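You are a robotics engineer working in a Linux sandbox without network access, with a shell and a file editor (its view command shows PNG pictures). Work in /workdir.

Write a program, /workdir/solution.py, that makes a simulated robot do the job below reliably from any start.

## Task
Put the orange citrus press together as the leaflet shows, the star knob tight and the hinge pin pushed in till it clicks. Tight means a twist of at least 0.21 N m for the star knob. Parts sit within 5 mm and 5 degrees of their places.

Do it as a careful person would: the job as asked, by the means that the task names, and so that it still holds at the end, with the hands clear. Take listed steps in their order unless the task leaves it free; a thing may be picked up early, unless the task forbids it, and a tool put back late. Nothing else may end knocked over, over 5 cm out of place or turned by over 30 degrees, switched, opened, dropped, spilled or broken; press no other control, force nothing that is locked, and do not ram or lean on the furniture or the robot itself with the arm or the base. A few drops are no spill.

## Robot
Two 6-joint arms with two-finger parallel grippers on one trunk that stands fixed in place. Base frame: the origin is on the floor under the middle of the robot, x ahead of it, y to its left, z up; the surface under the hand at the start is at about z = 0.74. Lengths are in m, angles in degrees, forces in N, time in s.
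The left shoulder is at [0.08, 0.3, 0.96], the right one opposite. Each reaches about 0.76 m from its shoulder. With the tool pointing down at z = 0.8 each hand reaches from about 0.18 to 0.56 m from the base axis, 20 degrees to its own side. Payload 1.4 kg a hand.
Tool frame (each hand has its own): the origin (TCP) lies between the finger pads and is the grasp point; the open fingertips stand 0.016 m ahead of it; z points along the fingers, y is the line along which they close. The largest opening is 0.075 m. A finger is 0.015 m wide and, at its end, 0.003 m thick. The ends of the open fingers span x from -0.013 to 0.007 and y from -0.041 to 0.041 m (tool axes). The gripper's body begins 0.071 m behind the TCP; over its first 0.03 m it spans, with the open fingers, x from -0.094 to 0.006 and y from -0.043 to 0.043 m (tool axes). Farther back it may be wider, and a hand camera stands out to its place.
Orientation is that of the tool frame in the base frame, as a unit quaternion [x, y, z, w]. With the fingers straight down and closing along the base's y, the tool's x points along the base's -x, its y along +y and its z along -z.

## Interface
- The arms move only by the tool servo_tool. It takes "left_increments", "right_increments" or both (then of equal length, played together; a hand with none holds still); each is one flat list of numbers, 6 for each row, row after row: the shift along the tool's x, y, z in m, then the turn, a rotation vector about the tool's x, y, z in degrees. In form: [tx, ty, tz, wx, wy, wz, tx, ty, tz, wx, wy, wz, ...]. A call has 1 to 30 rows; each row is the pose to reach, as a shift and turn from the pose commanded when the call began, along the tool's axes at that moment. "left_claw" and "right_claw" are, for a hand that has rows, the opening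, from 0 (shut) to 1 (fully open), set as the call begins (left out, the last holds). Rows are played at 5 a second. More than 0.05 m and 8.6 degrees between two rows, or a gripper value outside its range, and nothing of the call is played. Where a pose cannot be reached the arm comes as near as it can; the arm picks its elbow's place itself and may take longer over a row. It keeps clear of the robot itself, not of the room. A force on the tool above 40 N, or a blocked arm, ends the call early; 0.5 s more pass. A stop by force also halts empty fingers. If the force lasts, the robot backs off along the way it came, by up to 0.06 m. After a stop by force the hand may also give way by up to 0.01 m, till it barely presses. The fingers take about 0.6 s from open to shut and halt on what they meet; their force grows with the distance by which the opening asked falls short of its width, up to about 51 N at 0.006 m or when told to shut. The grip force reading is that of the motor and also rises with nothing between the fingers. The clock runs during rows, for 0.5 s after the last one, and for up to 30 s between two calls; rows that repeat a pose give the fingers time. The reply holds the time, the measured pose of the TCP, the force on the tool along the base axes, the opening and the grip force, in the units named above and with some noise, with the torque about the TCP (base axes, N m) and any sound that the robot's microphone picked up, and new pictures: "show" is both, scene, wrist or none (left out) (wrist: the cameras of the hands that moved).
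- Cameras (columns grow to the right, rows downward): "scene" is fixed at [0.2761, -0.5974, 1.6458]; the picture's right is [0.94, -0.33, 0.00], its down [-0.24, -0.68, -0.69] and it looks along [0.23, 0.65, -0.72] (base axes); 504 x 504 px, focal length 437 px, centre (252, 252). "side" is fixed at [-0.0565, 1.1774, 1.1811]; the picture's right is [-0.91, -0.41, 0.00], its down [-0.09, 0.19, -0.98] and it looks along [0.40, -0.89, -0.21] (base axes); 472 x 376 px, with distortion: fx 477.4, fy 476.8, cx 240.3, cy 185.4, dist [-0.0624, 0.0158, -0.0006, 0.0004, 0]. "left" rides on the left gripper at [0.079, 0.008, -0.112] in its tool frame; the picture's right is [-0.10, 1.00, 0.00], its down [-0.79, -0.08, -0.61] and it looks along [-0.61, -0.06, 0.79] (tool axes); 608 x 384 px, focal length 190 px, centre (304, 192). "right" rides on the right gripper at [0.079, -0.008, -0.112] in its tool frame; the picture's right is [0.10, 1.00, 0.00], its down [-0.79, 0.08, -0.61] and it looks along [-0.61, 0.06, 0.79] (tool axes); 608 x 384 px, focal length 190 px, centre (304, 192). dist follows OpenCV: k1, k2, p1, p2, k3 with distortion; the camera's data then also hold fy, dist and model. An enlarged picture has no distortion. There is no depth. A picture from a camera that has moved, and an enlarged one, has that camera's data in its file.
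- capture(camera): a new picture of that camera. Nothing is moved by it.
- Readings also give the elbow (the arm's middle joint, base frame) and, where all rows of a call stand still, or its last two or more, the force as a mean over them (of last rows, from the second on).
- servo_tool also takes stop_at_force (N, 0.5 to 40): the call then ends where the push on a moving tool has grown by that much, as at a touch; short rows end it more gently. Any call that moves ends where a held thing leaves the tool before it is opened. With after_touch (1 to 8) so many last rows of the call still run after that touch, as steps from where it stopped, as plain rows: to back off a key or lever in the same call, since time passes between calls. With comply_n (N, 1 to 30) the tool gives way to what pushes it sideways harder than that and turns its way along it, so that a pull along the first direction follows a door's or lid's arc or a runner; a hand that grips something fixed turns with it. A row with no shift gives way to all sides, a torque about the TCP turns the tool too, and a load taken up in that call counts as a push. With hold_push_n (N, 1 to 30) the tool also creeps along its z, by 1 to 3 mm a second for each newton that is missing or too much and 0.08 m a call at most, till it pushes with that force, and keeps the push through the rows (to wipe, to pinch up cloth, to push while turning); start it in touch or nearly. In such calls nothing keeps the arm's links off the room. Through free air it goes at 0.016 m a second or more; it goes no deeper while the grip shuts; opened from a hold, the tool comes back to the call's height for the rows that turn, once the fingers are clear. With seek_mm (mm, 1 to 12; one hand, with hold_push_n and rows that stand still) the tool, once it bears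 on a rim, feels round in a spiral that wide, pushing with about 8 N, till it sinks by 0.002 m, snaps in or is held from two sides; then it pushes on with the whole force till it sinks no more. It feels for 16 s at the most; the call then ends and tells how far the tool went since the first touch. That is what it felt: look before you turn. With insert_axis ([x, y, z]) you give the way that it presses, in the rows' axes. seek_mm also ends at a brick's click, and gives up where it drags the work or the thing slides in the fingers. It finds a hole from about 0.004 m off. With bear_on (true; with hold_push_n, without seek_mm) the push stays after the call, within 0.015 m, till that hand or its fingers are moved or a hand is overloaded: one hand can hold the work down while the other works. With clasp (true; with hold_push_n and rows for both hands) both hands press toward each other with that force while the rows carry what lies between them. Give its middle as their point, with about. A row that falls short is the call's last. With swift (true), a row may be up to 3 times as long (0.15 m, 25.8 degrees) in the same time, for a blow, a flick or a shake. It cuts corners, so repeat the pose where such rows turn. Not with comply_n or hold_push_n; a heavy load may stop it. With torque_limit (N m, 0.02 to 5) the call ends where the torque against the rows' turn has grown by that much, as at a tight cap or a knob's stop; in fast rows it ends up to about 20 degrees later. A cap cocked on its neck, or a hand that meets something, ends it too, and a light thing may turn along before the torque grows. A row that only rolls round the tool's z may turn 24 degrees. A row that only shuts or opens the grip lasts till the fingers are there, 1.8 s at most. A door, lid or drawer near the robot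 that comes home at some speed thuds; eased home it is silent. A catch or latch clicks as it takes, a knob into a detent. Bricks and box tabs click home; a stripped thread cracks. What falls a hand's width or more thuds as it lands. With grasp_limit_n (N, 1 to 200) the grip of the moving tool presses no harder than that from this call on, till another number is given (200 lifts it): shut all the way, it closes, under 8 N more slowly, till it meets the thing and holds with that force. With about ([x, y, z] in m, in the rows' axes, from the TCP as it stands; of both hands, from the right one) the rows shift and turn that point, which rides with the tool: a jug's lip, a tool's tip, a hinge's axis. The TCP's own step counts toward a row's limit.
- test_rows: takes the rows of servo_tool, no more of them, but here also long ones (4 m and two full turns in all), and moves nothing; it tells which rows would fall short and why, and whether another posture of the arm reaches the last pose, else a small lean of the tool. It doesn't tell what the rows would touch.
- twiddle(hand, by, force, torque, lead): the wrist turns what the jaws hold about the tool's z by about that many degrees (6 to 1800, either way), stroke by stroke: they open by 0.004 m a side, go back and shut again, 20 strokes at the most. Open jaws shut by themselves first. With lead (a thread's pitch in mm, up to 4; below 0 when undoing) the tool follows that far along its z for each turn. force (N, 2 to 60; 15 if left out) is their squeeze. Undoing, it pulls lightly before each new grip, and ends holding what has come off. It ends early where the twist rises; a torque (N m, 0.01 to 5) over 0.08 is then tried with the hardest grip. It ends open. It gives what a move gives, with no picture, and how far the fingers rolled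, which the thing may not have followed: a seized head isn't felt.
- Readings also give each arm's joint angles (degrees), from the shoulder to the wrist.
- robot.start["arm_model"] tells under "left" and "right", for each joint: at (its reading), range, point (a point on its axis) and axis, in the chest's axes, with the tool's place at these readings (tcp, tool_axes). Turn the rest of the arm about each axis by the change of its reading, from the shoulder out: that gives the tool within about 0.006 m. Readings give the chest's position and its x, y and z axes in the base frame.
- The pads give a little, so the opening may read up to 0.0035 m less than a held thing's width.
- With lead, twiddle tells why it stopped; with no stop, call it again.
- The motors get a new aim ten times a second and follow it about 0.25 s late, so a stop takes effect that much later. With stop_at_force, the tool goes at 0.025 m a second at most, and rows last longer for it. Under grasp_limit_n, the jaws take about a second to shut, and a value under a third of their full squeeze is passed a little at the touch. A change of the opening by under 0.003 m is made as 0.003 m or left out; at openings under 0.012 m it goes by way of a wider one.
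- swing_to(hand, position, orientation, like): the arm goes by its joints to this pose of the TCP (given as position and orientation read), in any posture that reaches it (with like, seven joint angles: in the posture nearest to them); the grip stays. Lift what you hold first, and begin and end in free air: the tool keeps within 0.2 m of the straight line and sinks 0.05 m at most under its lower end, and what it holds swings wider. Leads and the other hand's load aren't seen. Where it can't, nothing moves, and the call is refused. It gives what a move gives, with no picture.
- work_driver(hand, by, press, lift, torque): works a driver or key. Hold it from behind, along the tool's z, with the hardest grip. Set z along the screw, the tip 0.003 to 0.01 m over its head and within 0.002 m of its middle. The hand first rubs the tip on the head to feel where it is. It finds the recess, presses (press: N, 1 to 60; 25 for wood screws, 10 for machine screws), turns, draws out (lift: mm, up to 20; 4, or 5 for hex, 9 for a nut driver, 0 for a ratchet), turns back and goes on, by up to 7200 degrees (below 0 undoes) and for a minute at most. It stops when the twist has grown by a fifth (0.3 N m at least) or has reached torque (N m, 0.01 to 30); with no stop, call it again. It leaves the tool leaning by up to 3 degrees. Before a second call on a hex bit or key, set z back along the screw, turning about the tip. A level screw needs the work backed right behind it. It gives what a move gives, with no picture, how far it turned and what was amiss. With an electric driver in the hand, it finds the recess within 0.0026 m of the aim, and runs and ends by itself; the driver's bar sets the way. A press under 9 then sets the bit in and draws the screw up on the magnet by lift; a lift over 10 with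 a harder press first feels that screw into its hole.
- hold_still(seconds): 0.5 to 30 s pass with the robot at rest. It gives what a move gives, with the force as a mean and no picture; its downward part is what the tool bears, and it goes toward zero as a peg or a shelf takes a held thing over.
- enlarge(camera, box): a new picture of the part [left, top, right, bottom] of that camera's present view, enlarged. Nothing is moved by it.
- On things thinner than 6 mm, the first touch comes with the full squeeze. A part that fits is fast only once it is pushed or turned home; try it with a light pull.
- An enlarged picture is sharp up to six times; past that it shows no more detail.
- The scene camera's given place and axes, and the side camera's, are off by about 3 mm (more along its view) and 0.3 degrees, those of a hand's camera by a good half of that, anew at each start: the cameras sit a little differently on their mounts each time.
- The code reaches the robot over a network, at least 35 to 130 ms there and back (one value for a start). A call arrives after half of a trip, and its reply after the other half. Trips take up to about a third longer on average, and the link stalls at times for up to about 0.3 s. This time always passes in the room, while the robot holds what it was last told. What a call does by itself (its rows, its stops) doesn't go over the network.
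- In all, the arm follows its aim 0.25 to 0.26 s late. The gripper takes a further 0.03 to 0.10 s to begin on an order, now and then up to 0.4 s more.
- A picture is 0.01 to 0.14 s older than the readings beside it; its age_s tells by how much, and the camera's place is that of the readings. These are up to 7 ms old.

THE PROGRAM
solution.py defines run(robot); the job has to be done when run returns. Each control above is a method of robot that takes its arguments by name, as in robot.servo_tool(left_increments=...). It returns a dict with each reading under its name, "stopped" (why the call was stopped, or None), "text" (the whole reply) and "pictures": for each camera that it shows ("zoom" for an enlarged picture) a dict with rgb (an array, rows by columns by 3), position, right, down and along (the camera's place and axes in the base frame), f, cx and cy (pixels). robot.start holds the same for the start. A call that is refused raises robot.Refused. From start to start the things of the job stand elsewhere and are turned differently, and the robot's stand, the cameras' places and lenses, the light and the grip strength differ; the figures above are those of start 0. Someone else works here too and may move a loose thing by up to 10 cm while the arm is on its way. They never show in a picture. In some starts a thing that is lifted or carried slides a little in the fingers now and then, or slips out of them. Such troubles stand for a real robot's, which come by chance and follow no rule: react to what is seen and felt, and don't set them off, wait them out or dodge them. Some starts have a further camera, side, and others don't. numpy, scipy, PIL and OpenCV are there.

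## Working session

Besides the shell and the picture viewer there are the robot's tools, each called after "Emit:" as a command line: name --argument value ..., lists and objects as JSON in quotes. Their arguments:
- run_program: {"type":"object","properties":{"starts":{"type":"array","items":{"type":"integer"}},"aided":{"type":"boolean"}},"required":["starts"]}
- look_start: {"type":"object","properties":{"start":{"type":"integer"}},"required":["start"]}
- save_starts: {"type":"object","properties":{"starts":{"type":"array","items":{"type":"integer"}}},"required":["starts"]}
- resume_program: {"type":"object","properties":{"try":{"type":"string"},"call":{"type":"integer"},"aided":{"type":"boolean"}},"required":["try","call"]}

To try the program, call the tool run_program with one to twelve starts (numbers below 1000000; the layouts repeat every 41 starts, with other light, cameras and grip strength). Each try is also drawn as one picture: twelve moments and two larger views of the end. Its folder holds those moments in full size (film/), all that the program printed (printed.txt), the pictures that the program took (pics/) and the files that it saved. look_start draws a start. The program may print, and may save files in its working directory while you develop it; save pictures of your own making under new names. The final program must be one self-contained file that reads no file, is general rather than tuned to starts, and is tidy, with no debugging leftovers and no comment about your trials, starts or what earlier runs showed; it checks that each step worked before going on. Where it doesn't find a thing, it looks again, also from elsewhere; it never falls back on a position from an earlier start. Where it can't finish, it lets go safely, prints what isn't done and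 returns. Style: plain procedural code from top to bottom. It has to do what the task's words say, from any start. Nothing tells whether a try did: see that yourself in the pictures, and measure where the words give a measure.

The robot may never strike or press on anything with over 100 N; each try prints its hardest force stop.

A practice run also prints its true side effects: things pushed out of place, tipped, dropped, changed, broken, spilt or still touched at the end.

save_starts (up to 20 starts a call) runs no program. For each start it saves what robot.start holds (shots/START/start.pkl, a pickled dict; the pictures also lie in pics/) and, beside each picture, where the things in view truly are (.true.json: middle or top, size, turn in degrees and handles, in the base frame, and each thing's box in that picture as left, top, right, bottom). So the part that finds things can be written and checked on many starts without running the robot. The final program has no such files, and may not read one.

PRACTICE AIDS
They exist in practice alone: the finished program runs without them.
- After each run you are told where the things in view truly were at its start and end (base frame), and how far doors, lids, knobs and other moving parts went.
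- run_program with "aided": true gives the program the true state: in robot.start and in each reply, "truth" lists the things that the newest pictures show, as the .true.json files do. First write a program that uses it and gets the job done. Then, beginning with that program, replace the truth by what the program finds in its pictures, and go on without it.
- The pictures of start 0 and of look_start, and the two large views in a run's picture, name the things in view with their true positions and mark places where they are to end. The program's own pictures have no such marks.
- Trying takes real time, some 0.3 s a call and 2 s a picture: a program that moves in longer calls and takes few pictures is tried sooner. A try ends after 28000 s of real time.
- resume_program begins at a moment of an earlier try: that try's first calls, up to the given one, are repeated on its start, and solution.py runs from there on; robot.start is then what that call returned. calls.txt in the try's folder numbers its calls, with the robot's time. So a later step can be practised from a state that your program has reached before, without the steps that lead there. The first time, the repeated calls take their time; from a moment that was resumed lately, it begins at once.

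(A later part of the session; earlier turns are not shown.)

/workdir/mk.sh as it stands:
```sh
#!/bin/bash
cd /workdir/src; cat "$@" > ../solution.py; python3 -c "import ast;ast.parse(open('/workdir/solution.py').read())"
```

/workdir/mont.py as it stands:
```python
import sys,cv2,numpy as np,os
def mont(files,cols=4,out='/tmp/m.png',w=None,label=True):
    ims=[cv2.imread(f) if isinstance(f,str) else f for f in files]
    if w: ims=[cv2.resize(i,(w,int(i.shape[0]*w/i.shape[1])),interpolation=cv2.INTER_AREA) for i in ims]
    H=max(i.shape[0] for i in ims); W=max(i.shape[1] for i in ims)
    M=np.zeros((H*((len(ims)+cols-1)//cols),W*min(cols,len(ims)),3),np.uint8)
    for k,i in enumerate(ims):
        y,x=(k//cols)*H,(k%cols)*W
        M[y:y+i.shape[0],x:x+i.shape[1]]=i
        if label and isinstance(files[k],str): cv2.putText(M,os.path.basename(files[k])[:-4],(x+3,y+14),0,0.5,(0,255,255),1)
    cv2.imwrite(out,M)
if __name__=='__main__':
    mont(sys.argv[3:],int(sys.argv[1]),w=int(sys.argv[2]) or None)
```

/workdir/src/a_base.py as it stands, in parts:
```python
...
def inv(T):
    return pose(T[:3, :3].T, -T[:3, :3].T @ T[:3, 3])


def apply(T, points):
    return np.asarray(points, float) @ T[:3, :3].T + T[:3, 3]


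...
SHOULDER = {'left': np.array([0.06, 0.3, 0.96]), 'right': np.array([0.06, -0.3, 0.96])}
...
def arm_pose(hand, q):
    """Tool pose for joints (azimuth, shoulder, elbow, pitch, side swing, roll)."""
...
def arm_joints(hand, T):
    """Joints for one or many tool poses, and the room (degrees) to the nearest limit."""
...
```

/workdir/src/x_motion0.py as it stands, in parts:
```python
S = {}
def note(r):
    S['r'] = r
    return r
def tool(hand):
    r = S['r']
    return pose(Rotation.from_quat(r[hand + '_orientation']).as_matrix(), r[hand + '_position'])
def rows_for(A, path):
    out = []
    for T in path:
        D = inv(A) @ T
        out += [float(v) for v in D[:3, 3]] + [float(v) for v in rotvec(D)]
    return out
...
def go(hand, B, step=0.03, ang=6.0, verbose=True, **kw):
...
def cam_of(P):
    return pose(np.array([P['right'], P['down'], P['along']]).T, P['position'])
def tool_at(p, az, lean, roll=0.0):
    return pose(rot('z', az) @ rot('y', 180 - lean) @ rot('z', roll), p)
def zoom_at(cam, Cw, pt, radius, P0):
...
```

View /tmp/m.png

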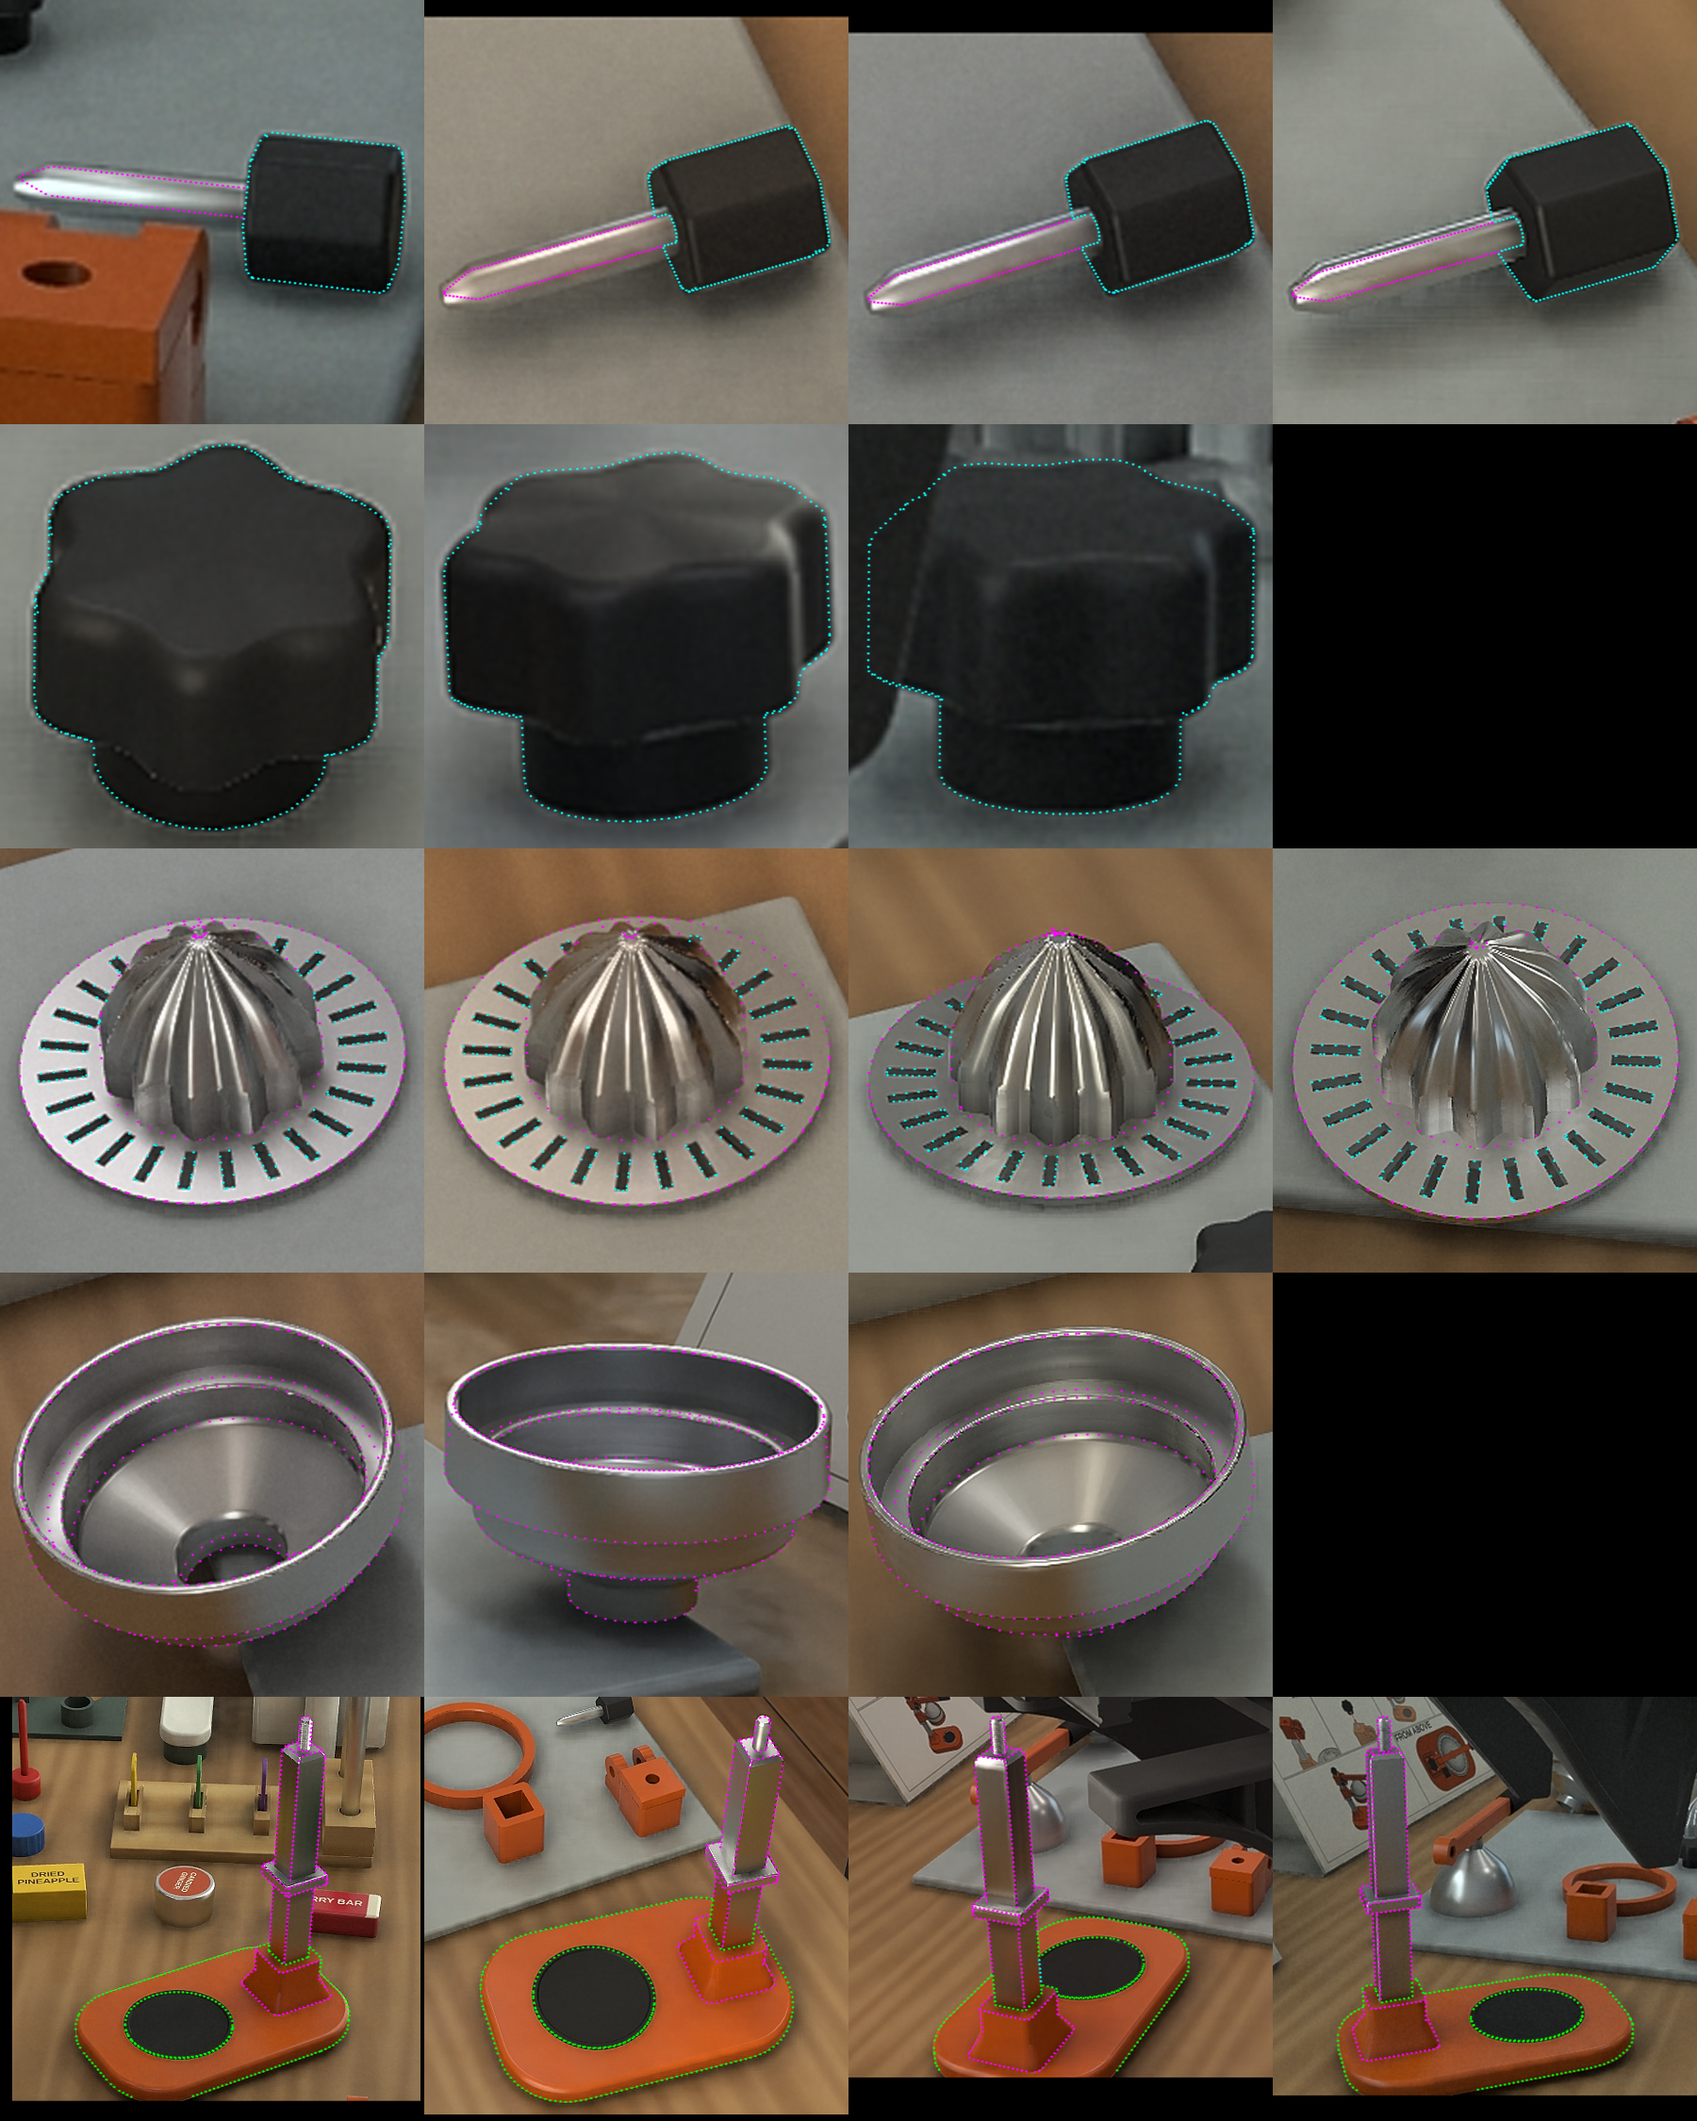

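```bash
cd /workdir; cat > src/exp3.py <<'E'

def run(robot):
    import json, pickle
    S['robot'] = robot; note(robot.start)
    tr = {t['name']: t for t in robot.start['truth']}
    X = {h: inv(tool(h)) @ cam_of(robot.start['pictures'][h]) for h in ('left', 'right')}
    json.dump(tr, open('truth.json', 'w'))
    go('right', tool_at((0.25, -0.5, 1.0), -45, 0), verbose=False)
    go('left', tool_at((0.3, 0.2, 1.0), 0, 0), verbose=False)
    for z in (0.76, 0.85, 0.9, 0.95):
        A = tool('left')
        path = [tool_at((0.36 - 0.01 * i, 0.05, z), 0, 0) for i in range(28)]
        r = robot.test_rows(left_increments=rows_for(A, path))
        print(z, {k: v for k, v in r.items() if k != 'pictures'})
    log = []
    # finger pictures
    for c in (0.0, 0.5, 1.0):
        r = note(robot.servo_tool(left_increments=[0] * 6, right_increments=[0] * 6, left_claw=c, right_claw=c))
        for h in ('left', 'right'):
            P = robot.enlarge(camera=h, box=[104, 131, 504, 384])['pictures']['zoom']
            log.append(('finger', h, {k: v for k, v in r.items() if k != 'pictures'}, P))
    for roll in (0, 90, -90):
        go('left', tool_at((0.33, 0.0, 0.96), -45, 0, 0), verbose=False)
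        go('left', tool_at((0.33, 0.0, 0.96), -45, 0, roll), verbose=False)
        P0 = robot.start['pictures']['side']
        P = zoom_at('side', cam_of(P0), apply(tool('left'), [-.02, 0, -.09]), 0.16, P0)
        log.append(('side', 'left', {k: v for k, v in S['r'].items() if k != 'pictures'}, P))
    rng = np.random.default_rng(1)
    c = lambda n: np.array(tr[n]['centre'])
    go('left', tool_at((0.33, 0.0, 0.96), -45, 0, 0), verbose=False)
    for hand, other in (('left', 'right'), ('right', 'left')):
        n = 0
        while n < 14:
            p = rng.uniform([0.3, -0.2, 0.88], [0.5, 0.0, 1.02])
            az = np.degrees(np.arctan2(*(p - SHOULDER[hand])[1::-1]))
            T = tool_at(p, az + rng.uniform(-25, 25), rng.uniform(0, 40), rng.uniform(-100, 100))
            cc = apply(inv(T @ X[hand]), c('ring arm'))
            if arm_joints(hand, T)[1] < 4 or abs(cc[0] / cc[2]) > 0.8 or not -0.8 < cc[1] / cc[2] < -0.15: continue
            pts = apply(T, [[0.1, 0, -0.13], [0, 0, 0], [-0.1, 0, -0.08], [0, .06, -.08], [0, -.06, -.08]])
            if pts[:, 1].max() > 0.02 or pts[:, 0].min() < 0.22: continue
            n += 1
            q0, q1 = arm_joints(hand, tool(hand))[0], arm_joints(hand, T)[0]
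            N = int(np.abs(q1 - q0).max() / 4.5) + 2
            path = [arm_pose(hand, q0 + (q1 - q0) * (i + 1) / N) for i in range(N)]
            A = tool(hand)
            while path:
                note(robot.servo_tool(**{hand + '_increments': rows_for(A, path[:30])})); A = path[:30][-1]; path = path[30:]
            P = zoom_at(hand, tool(hand) @ X[hand], c('ring arm'), 0.15, robot.start['pictures'][hand])
            log.append(('look', hand, {k: v for k, v in S['r'].items() if k != 'pictures'}, P))
        go(hand, tool_at((0.3, 0.0 if hand == 'left' else -0.2, 1.0), -45 if hand == 'left' else 20, 0), verbose=False)
        go(hand, tool_at((0.25, 0.45 if hand == 'left' else -0.5, 1.0), 45 if hand == 'left' else -45, 0), verbose=False)
    P0 = robot.start['pictures']['scene']
    for n in ('ring arm', 'fork head', 'press lever', 'citrus press stand'):
        log.append(('scene', n, None, zoom_at('scene', cam_of(P0), c(n), 0.13, P0)))
    pickle.dump(log, open('log.pkl', 'wb'))
E
./mk.sh a_base.py x_motion0.py exp3.py
```

```text
(no output)
```

Emit:
run_program --starts '[4,45,86]' --aided true

```text
start 4: the program ran to its end; ended at 189 s after 95 calls; force stops 0; side effects: none; picture: runs/007_start4/film.png
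truly, at the start (base frame, m): citrus press stand middle [0.552, 0.111, 0.85], turned 21.0 degrees; ring arm middle [0.475, -0.119, 0.767], turned -89.0 degrees; juice funnel middle [0.624, -0.351, 0.774], turned -40.0 degrees; reamer cone middle [0.472, -0.325, 0.769], turned 85.0 degrees; fork head middle [0.38, -0.059, 0.767], turned -89.0 degrees; press lever middle [0.607, -0.126, 0.786], turned -100.0 degrees; star knob middle [0.367, -0.282, 0.76], turned -69.0 degrees; hinge pin middle [0.376, -0.147, 0.759], turned -89.0 degrees; dried pineapple packet middle [0.4, 0.255, 0.753], turned -82.0 degrees; parts board middle [0.491, -0.19, 0.744], turned -89.0 degrees; filler cap middle [0.38, 0.34, 0.749], turned -90.0 degrees; candied ginger tin middle [0.51, 0.258, 0.753], turned -105.0 degrees; chard marker middle [0.465, 0.375, 0.775], turned -90.0 degrees; level float middle [0.375, 0.415, 0.781], turned -90.0 degrees; vent cap middle [0.52, -0.425, 0.75], turned -90.0 degrees; kale marker middle [0.515, 0.375, 0.775], turned -90.0 degrees
truly, at the end (base frame, m): citrus press stand middle [0.552, 0.111, 0.85], turned 21.0 degrees; ring arm middle [0.475, -0.119, 0.767], turned -89.0 degrees; juice funnel middle [0.624, -0.351, 0.774], turned -40.0 degrees; reamer cone middle [0.472, -0.325, 0.769], turned 85.0 degrees; fork head middle [0.38, -0.059, 0.767], turned -89.0 degrees; press lever middle [0.607, -0.126, 0.786], turned -100.0 degrees; star knob middle [0.367, -0.282, 0.76], turned -69.0 degrees; hinge pin middle [0.376, -0.147, 0.759], turned -89.0 degrees; level float middle [0.375, 0.415, 0.781], turned -90.0 degrees; filler cap middle [0.38, 0.34, 0.749], turned -90.0 degrees; chard marker middle [0.465, 0.375, 0.775], turned -90.0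 degrees; drying tray middle [0.422, -0.59, 0.756], turned -90.0 degrees; dried pineapple packet middle [0.4, 0.255, 0.753], turned -82.0 degrees; garden deck middle [0.395, 0.65, 0.751], turned -90.0 degrees; kale marker middle [0.515, 0.375, 0.775], turned -90.0 degrees; vent cap middle [0.52, -0.425, 0.75], turned -90.0 degrees
-0.425, 0.75], 'size': [0.038, 0.038, 0.02], 'yaw': -90.0, 'tilt': 0, 'foot_top_z': [0.74, 0.76]}]}
0.95 {'stopped': None, 'text': 'every row is in reach', 'every row is in reach': '', 'truth': [{'name': 'citrus press stand', 'centre': [0.552, 0.111, 0.85], 'size': [0.182, 0.116, 0.22], 'yaw': 21.0, 'tilt': 0, 'foot_top_z': [0.74, 0.96]}, {'name': 'ring arm', 'centre': [0.475, -0.119, 0.767], 'size': [0.151, 0.098, 0.036], 'yaw': -89.0, 'tilt': 0, 'foot_top_z': [0.749, 0.785]}, {'name': 'juice funnel', 'centre': [0.624, -0.351, 0.774], 'size': [0.094, 0.094, 0.05], 'yaw': -40.0, 'tilt': 0, 'foot_top_z': [0.749, 0.799]}, {'name': 'reamer cone', 'centre': [0.472, -0.325, 0.769], 'size': [0.086, 0.086, 0.041], 'yaw': 85.0, 'tilt': 0, 'foot_top_z': [0.749, 0.79]}, {'name': 'fork head', 'centre': [0.38, -0.059, 0.767], 'size': [0.057, 0.036, 0.033], 'yaw': -89.0, 'tilt': 90, 'foot_top_z': [0.749, 0.785]}, {'name': 'press lever', 'centre': [0.607, -0.126, 0.786], 'size': [0.201, 0.075, 0.073], 'yaw': -100.0, 'tilt': 0, 'foot_top_z': [0.749, 0.822]}, {'name': 'star knob', 'centre': [0.367, -0.282, 0.76], 'size': [0.032, 0.028, 0.023], 'yaw': -69.0, 'tilt': 0, 'foot_top_z': [0.749, 0.772]}, {'name': 'hinge pin', 'centre': [0.376, -0.147, 0.759], 'size': [0.022, 0.02, 0.058], 'yaw': -89.0, 'tilt': 90, 'foot_top_z': [0.749, 0.769]}, {'name': 'dried pineapple packet', 'centre': [0.4, 0.255, 0.753], 'size': [0.036, 0.074, 0.026], 'yaw': -82.0, 'tilt': 0, 'foot_top_z':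 [0.74, 0.766]}, {'name': 'filler cap', 'centre': [0.38, 0.34, 0.749], 'size': [0.036, 0.036, 0.018], 'yaw': -90.0, 'tilt': 0, 'foot_top_z': [0.74, 0.758]}, {'name': 'drying tray', 'centre': [0.422, -0.59, 0.756], 'size': [0.236, 0.164, 0.033], 'yaw': -90.0, 'tilt': 0, 'foot_top_z': [0.74, 0.773]}, {'name': 'chard marker', 'centre': [0.465, 0.375, 0.775], 'size': [0.024, 0.003, 0.046], 'yaw': -90.0, 'tilt': 0, 'foot_top_z': [0.752, 0.798]}, {'name': 'candied ginger tin', 'centre': [0.51, 0.258, 0.753], 'size': [0.044, 0.044, 0.026], 'yaw': -105.0, 'tilt': 0, 'foot_top_z': [0.74, 0.766]}, {'name': 'level float', 'centre': [0.375, 0.415, 0.781], 'size': [0.025, 0.025, 0.082], 'yaw': -90.0, 'tilt': 0, 'foot_top_z': [0.74, 0.822]}, {'name': 'kale marker', 'centre': [0.515, 0.375, 0.775], 'size': [0.024, 0.003, 0.046], 'yaw': -90.0, 'tilt': 0, 'foot_top_z': [0.752, 0.798]}, {'name': 'vent cap', 'centre': [0.52, -0.425, 0.75], 'size': [0.038, 0.038, 0.02], 'yaw': -90.0, 'tilt': 0, 'foot_top_z': [0.74, 0.76]}]}

start 45: the program ran to its end; ended at 196 s after 95 calls; force stops 0; side effects: none; picture: runs/007_start45/film.png
truly, at the start (base frame, m): citrus press stand middle [0.552, 0.111, 0.85], turned 21.0 degrees; ring arm middle [0.475, -0.119, 0.767], turned -89.0 degrees; juice funnel middle [0.624, -0.351, 0.774], turned -40.0 degrees; reamer cone middle [0.472, -0.325, 0.769], turned 85.0 degrees; fork head middle [0.38, -0.059, 0.767], turned -89.0 degrees; press lever middle [0.607, -0.126, 0.786], turned -100.0 degrees; star knob middle [0.367, -0.282, 0.76], turned -69.0 degrees; hinge pin middle [0.376, -0.147, 0.759], turned -89.0 degrees; parts board middle [0.491, -0.19, 0.744], turned -89.0 degrees; dried pineapple packet middle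 [0.4, 0.255, 0.753], turned -82.0 degrees; vent cap middle [0.52, -0.425, 0.75], turned -90.0 degrees; filler cap middle [0.38, 0.34, 0.749], turned -90.0 degrees; candied ginger tin middle [0.51, 0.258, 0.753], turned -105.0 degrees; chard marker middle [0.465, 0.375, 0.775], turned -90.0 degrees; level float middle [0.375, 0.415, 0.781], turned -90.0 degrees
truly, at the end (base frame, m): citrus press stand middle [0.552, 0.111, 0.85], turned 21.0 degrees; ring arm middle [0.475, -0.119, 0.767], turned -89.0 degrees; juice funnel middle [0.624, -0.351, 0.774], turned -40.0 degrees; reamer cone middle [0.472, -0.325, 0.769], turned 85.0 degrees; fork head middle [0.38, -0.059, 0.767], turned -89.0 degrees; press lever middle [0.607, -0.126, 0.786], turned -100.0 degrees; star knob middle [0.367, -0.282, 0.76], turned -69.0 degrees; hinge pin middle [0.376, -0.147, 0.759], turned -89.0 degrees; level float middle [0.375, 0.415, 0.781], turned -90.0 degrees; filler cap middle [0.38, 0.34, 0.749], turned -90.0 degrees; drying tray middle [0.422, -0.59, 0.756], turned -90.0 degrees; chard marker middle [0.465, 0.375, 0.775], turned -90.0 degrees; dried pineapple packet middle [0.4, 0.255, 0.753], turned -82.0 degrees; garden deck middle [0.395, 0.65, 0.751], turned -90.0 degrees; kale marker middle [0.515, 0.375, 0.775], turned -90.0 degrees; vent cap middle [0.52, -0.425, 0.75], turned -90.0 degrees
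-0.425, 0.75], 'size': [0.038, 0.038, 0.02], 'yaw': -90.0, 'tilt': 0, 'foot_top_z': [0.74, 0.76]}]}
0.95 {'stopped': None, 'text': 'every row is in reach', 'every row is in reach': '', 'truth': [{'name': 'citrus press stand', 'centre': [0.552, 0.111, 0.85], 'size': [0.182, 0.116, 0.22], 'yaw': 21.0, 'tilt': 0, 'foot_top_z': [0.74, 0.96]}, {'name': 'ring arm', 'centre': [0.475, -0.119, 0.767], 'size': [0.151, 0.098, 0.036], 'yaw': -89.0, 'tilt': 0, 'foot_top_z': [0.749, 0.785]}, {'name': 'juice funnel', 'centre': [0.624, -0.351, 0.774], 'size': [0.094, 0.094, 0.05], 'yaw': -40.0, 'tilt': 0, 'foot_top_z': [0.749, 0.799]}, {'name': 'reamer cone', 'centre': [0.472, -0.325, 0.769], 'size': [0.086, 0.086, 0.041], 'yaw': 85.0, 'tilt': 0, 'foot_top_z': [0.749, 0.79]}, {'name': 'fork head', 'centre': [0.38, -0.059, 0.767], 'size': [0.057, 0.036, 0.033], 'yaw': -89.0, 'tilt': 90, 'foot_top_z': [0.749, 0.785]}, {'name': 'press lever', 'centre': [0.607, -0.126, 0.786], 'size': [0.201, 0.075, 0.073], 'yaw': -100.0, 'tilt': 0, 'foot_top_z': [0.749, 0.822]}, {'name': 'star knob', 'centre': [0.367, -0.282, 0.76], 'size': [0.032, 0.028, 0.023], 'yaw': -69.0, 'tilt': 0, 'foot_top_z': [0.749, 0.772]}, {'name': 'hinge pin', 'centre': [0.376, -0.147, 0.759], 'size': [0.022, 0.02, 0.058], 'yaw': -89.0, 'tilt': 90, 'foot_top_z': [0.749, 0.769]}, {'name': 'dried pineapple packet', 'centre': [0.4, 0.255, 0.753], 'size': [0.036, 0.074, 0.026], 'yaw': -82.0, 'tilt': 0, 'foot_top_z': [0.74, 0.766]}, {'name': 'filler cap', 'centre': [0.38, 0.34, 0.749], 'size': [0.036, 0.036, 0.018], 'yaw': -90.0, 'tilt': 0, 'foot_top_z': [0.74, 0.758]}, {'name': 'drying tray', 'centre': [0.422, -0.59, 0.756], 'size': [0.236, 0.164, 0.033], 'yaw': -90.0, 'tilt': 0, 'foot_top_z': [0.74, 0.773]}, {'name': 'chard marker',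 'centre': [0.465, 0.375, 0.775], 'size': [0.024, 0.003, 0.046], 'yaw': -90.0, 'tilt': 0, 'foot_top_z': [0.752, 0.798]}, {'name': 'candied ginger tin', 'centre': [0.51, 0.258, 0.753], 'size': [0.044, 0.044, 0.026], 'yaw': -105.0, 'tilt': 0, 'foot_top_z': [0.74, 0.766]}, {'name': 'level float', 'centre': [0.375, 0.415, 0.781], 'size': [0.025, 0.025, 0.082], 'yaw': -90.0, 'tilt': 0, 'foot_top_z': [0.74, 0.822]}, {'name': 'kale marker', 'centre': [0.515, 0.375, 0.775], 'size': [0.024, 0.003, 0.046], 'yaw': -90.0, 'tilt': 0, 'foot_top_z': [0.752, 0.798]}, {'name': 'vent cap', 'centre': [0.52, -0.425, 0.75], 'size': [0.038, 0.038, 0.02], 'yaw': -90.0, 'tilt': 0, 'foot_top_z': [0.74, 0.76]}]}

start 86: the program ran to its end; ended at 199 s after 96 calls; force stops 0; side effects: none; picture: runs/007_start86/film.png
truly, at the start (base frame, m): citrus press stand middle [0.552, 0.111, 0.85], turned 21.0 degrees; ring arm middle [0.475, -0.119, 0.767], turned -89.0 degrees; juice funnel middle [0.624, -0.351, 0.774], turned -40.0 degrees; reamer cone middle [0.472, -0.325, 0.769], turned 85.0 degrees; fork head middle [0.38, -0.059, 0.767], turned -89.0 degrees; press lever middle [0.607, -0.126, 0.786], turned -100.0 degrees; star knob middle [0.367, -0.282, 0.76], turned -69.0 degrees; hinge pin middle [0.376, -0.147, 0.759], turned -89.0 degrees; parts board middle [0.491, -0.19, 0.744], turned -89.0 degrees; dried pineapple packet middle [0.4, 0.255, 0.753], turned -82.0 degrees; filler cap middle [0.38, 0.34, 0.749], turned -90.0 degrees; candied ginger tin middle [0.51, 0.258, 0.753], turned -105.0 degrees; vent cap middle [0.52, -0.425, 0.75], turned -90.0 degrees; chard marker middle [0.465, 0.375, 0.775], turned -90.0 degrees; level float middle [0.375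, 0.415, 0.781], turned -90.0 degrees
truly, at the end (base frame, m): citrus press stand middle [0.552, 0.111, 0.85], turned 21.0 degrees; ring arm middle [0.475, -0.119, 0.767], turned -89.0 degrees; juice funnel middle [0.624, -0.351, 0.774], turned -40.0 degrees; reamer cone middle [0.472, -0.325, 0.769], turned 85.0 degrees; fork head middle [0.38, -0.059, 0.767], turned -89.0 degrees; press lever middle [0.607, -0.126, 0.786], turned -100.0 degrees; star knob middle [0.367, -0.282, 0.76], turned -69.0 degrees; hinge pin middle [0.376, -0.147, 0.759], turned -89.0 degrees; level float middle [0.375, 0.415, 0.781], turned -90.0 degrees; filler cap middle [0.38, 0.34, 0.749], turned -90.0 degrees; drying tray middle [0.422, -0.59, 0.756], turned -90.0 degrees; chard marker middle [0.465, 0.375, 0.775], turned -90.0 degrees; dried pineapple packet middle [0.4, 0.255, 0.753], turned -82.0 degrees; garden deck middle [0.395, 0.65, 0.751], turned -90.0 degrees; kale marker middle [0.515, 0.375, 0.775], turned -90.0 degrees; vent cap middle [0.52, -0.425, 0.75], turned -90.0 degrees
-0.425, 0.75], 'size': [0.038, 0.038, 0.02], 'yaw': -90.0, 'tilt': 0, 'foot_top_z': [0.74, 0.76]}]}
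0.95 {'stopped': None, 'text': 'every row is in reach', 'every row is in reach': '', 'truth': [{'name': 'citrus press stand', 'centre': [0.552, 0.111, 0.85], 'size': [0.182, 0.116, 0.22], 'yaw': 21.0, 'tilt': 0, 'foot_top_z': [0.74, 0.96]}, {'name': 'ring arm', 'centre': [0.475, -0.119, 0.767], 'size': [0.151, 0.098, 0.036], 'yaw': -89.0, 'tilt': 0, 'foot_top_z': [0.749, 0.785]}, {'name': 'juice funnel', 'centre': [0.624, -0.351, 0.774], 'size': [0.094, 0.094, 0.05], 'yaw': -40.0, 'tilt': 0, 'foot_top_z': [0.749, 0.799]}, {'name': 'reamer cone', 'centre': [0.472, -0.325, 0.769], 'size': [0.086, 0.086, 0.041], 'yaw': 85.0, 'tilt': 0, 'foot_top_z': [0.749, 0.79]}, {'name': 'fork head', 'centre': [0.38, -0.059, 0.767], 'size': [0.057, 0.036, 0.033], 'yaw': -89.0, 'tilt': 90, 'foot_top_z': [0.749, 0.785]}, {'name': 'press lever', 'centre': [0.607, -0.126, 0.786], 'size': [0.201, 0.075, 0.073], 'yaw': -100.0, 'tilt': 0, 'foot_top_z': [0.749, 0.822]}, {'name': 'star knob', 'centre': [0.367, -0.282, 0.76], 'size': [0.032, 0.028, 0.023], 'yaw': -69.0, 'tilt': 0, 'foot_top_z': [0.749, 0.772]}, {'name': 'hinge pin', 'centre': [0.376, -0.147, 0.759], 'size': [0.022, 0.02, 0.058], 'yaw': -89.0, 'tilt': 90, 'foot_top_z': [0.749, 0.769]}, {'name': 'dried pineapple packet', 'centre': [0.4, 0.255, 0.753], 'size': [0.036, 0.074, 0.026], 'yaw': -82.0, 'tilt': 0, 'foot_top_z': [0.74, 0.766]}, {'name': 'filler cap', 'centre': [0.38, 0.34, 0.749], 'size': [0.036, 0.036, 0.018], 'yaw': -90.0, 'tilt': 0, 'foot_top_z': [0.74, 0.758]}, {'name': 'drying tray', 'centre': [0.422, -0.59, 0.756], 'size': [0.236, 0.164, 0.033], 'yaw': -90.0, 'tilt': 0, 'foot_top_z': [0.74, 0.773]}, {'name': 'chard marker', 'centre': [0.465, 0.375, 0.775], 'size': [0.024, 0.003, 0.046], 'yaw': -90.0, 'tilt': 0, 'foot_top_z':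 [0.752, 0.798]}, {'name': 'candied ginger tin', 'centre': [0.51, 0.258, 0.753], 'size': [0.044, 0.044, 0.026], 'yaw': -105.0, 'tilt': 0, 'foot_top_z': [0.74, 0.766]}, {'name': 'level float', 'centre': [0.375, 0.415, 0.781], 'size': [0.025, 0.025, 0.082], 'yaw': -90.0, 'tilt': 0, 'foot_top_z': [0.74, 0.822]}, {'name': 'kale marker', 'centre': [0.515, 0.375, 0.775], 'size': [0.024, 0.003, 0.046], 'yaw': -90.0, 'tilt': 0, 'foot_top_z': [0.752, 0.798]}, {'name': 'vent cap', 'centre': [0.52, -0.425, 0.75], 'size': [0.038, 0.038, 0.02], 'yaw': -90.0, 'tilt': 0, 'foot_top_z': [0.74, 0.76]}]}
```

```bash
cd /workdir; cut -c1-330 runs/007_start4/printed.txt | head -4; python3 - <<'E'
import pickle,cv2,numpy as np
from mont import mont
L=pickle.load(open('runs/007_start4/log.pkl','rb'))
ims=[l[3]['rgb'][...,::-1].copy() for l in L if l[0]=='finger' and l[1]=='left']+[l[3]['rgb'][...,::-1].copy() for l in L if l[0]=='side']
print([(l[2]['left_gripper_width'],l[3]['f'],l[3]['cx'],l[3]['cy']) for l in L if l[0]=='finger' and l[1]=='left'])
ims=[np.clip(255*(i/255.)**.6,0,255).astype(np.uint8) for i in ims]
mont(ims,3)
E
```

```text
0.76 {'stopped': None, 'text': "left hand would fall short: row 21, 22, 23, 24, 25, 26, 27, 28 (row 21: the arm would meet the robot's body; short by 0.012 m and 0.0 degrees; no clear posture reaches the last pose from here)", 'left hand would fall short': "row 21, 22, 23, 24, 25, 26, 27, 28 (row 21: the arm would meet the robot
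0.85 {'stopped': None, 'text': "left hand would fall short: row 21, 22, 23, 24, 25, 26, 27, 28 (row 21: the arm would meet the robot's body; short by 0.011 m and 0.0 degrees; no clear posture reaches the last pose from here)", 'left hand would fall short': "row 21, 22, 23, 24, 25, 26, 27, 28 (row 21: the arm would meet the robot
0.9 {'stopped': None, 'text': 'every row is in reach', 'every row is in reach': '', 'truth': [{'name': 'citrus press stand', 'centre': [0.552, 0.111, 0.85], 'size': [0.182, 0.116, 0.22], 'yaw': 21.0, 'tilt': 0, 'foot_top_z': [0.74, 0.96]}, {'name': 'ring arm', 'centre': [0.475, -0.119, 0.767], 'size': [0.151, 0.098, 0.036], 'yaw
0.95 {'stopped': None, 'text': 'every row is in reach', 'every row is in reach': '', 'truth': [{'name': 'citrus press stand', 'centre': [0.552, 0.111, 0.85], 'size': [0.182, 0.116, 0.22], 'yaw': 21.0, 'tilt': 0, 'foot_top_z': [0.74, 0.96]}, {'name': 'ring arm', 'centre': [0.475, -0.119, 0.767], 'size': [0.151, 0.098, 0.036], 'ya
[(0.0, 287.6, 304.0, 92.6), (0.0381, 287.6, 304.0, 92.6), (0.0749, 287.6, 304.0, 92.6)]
```

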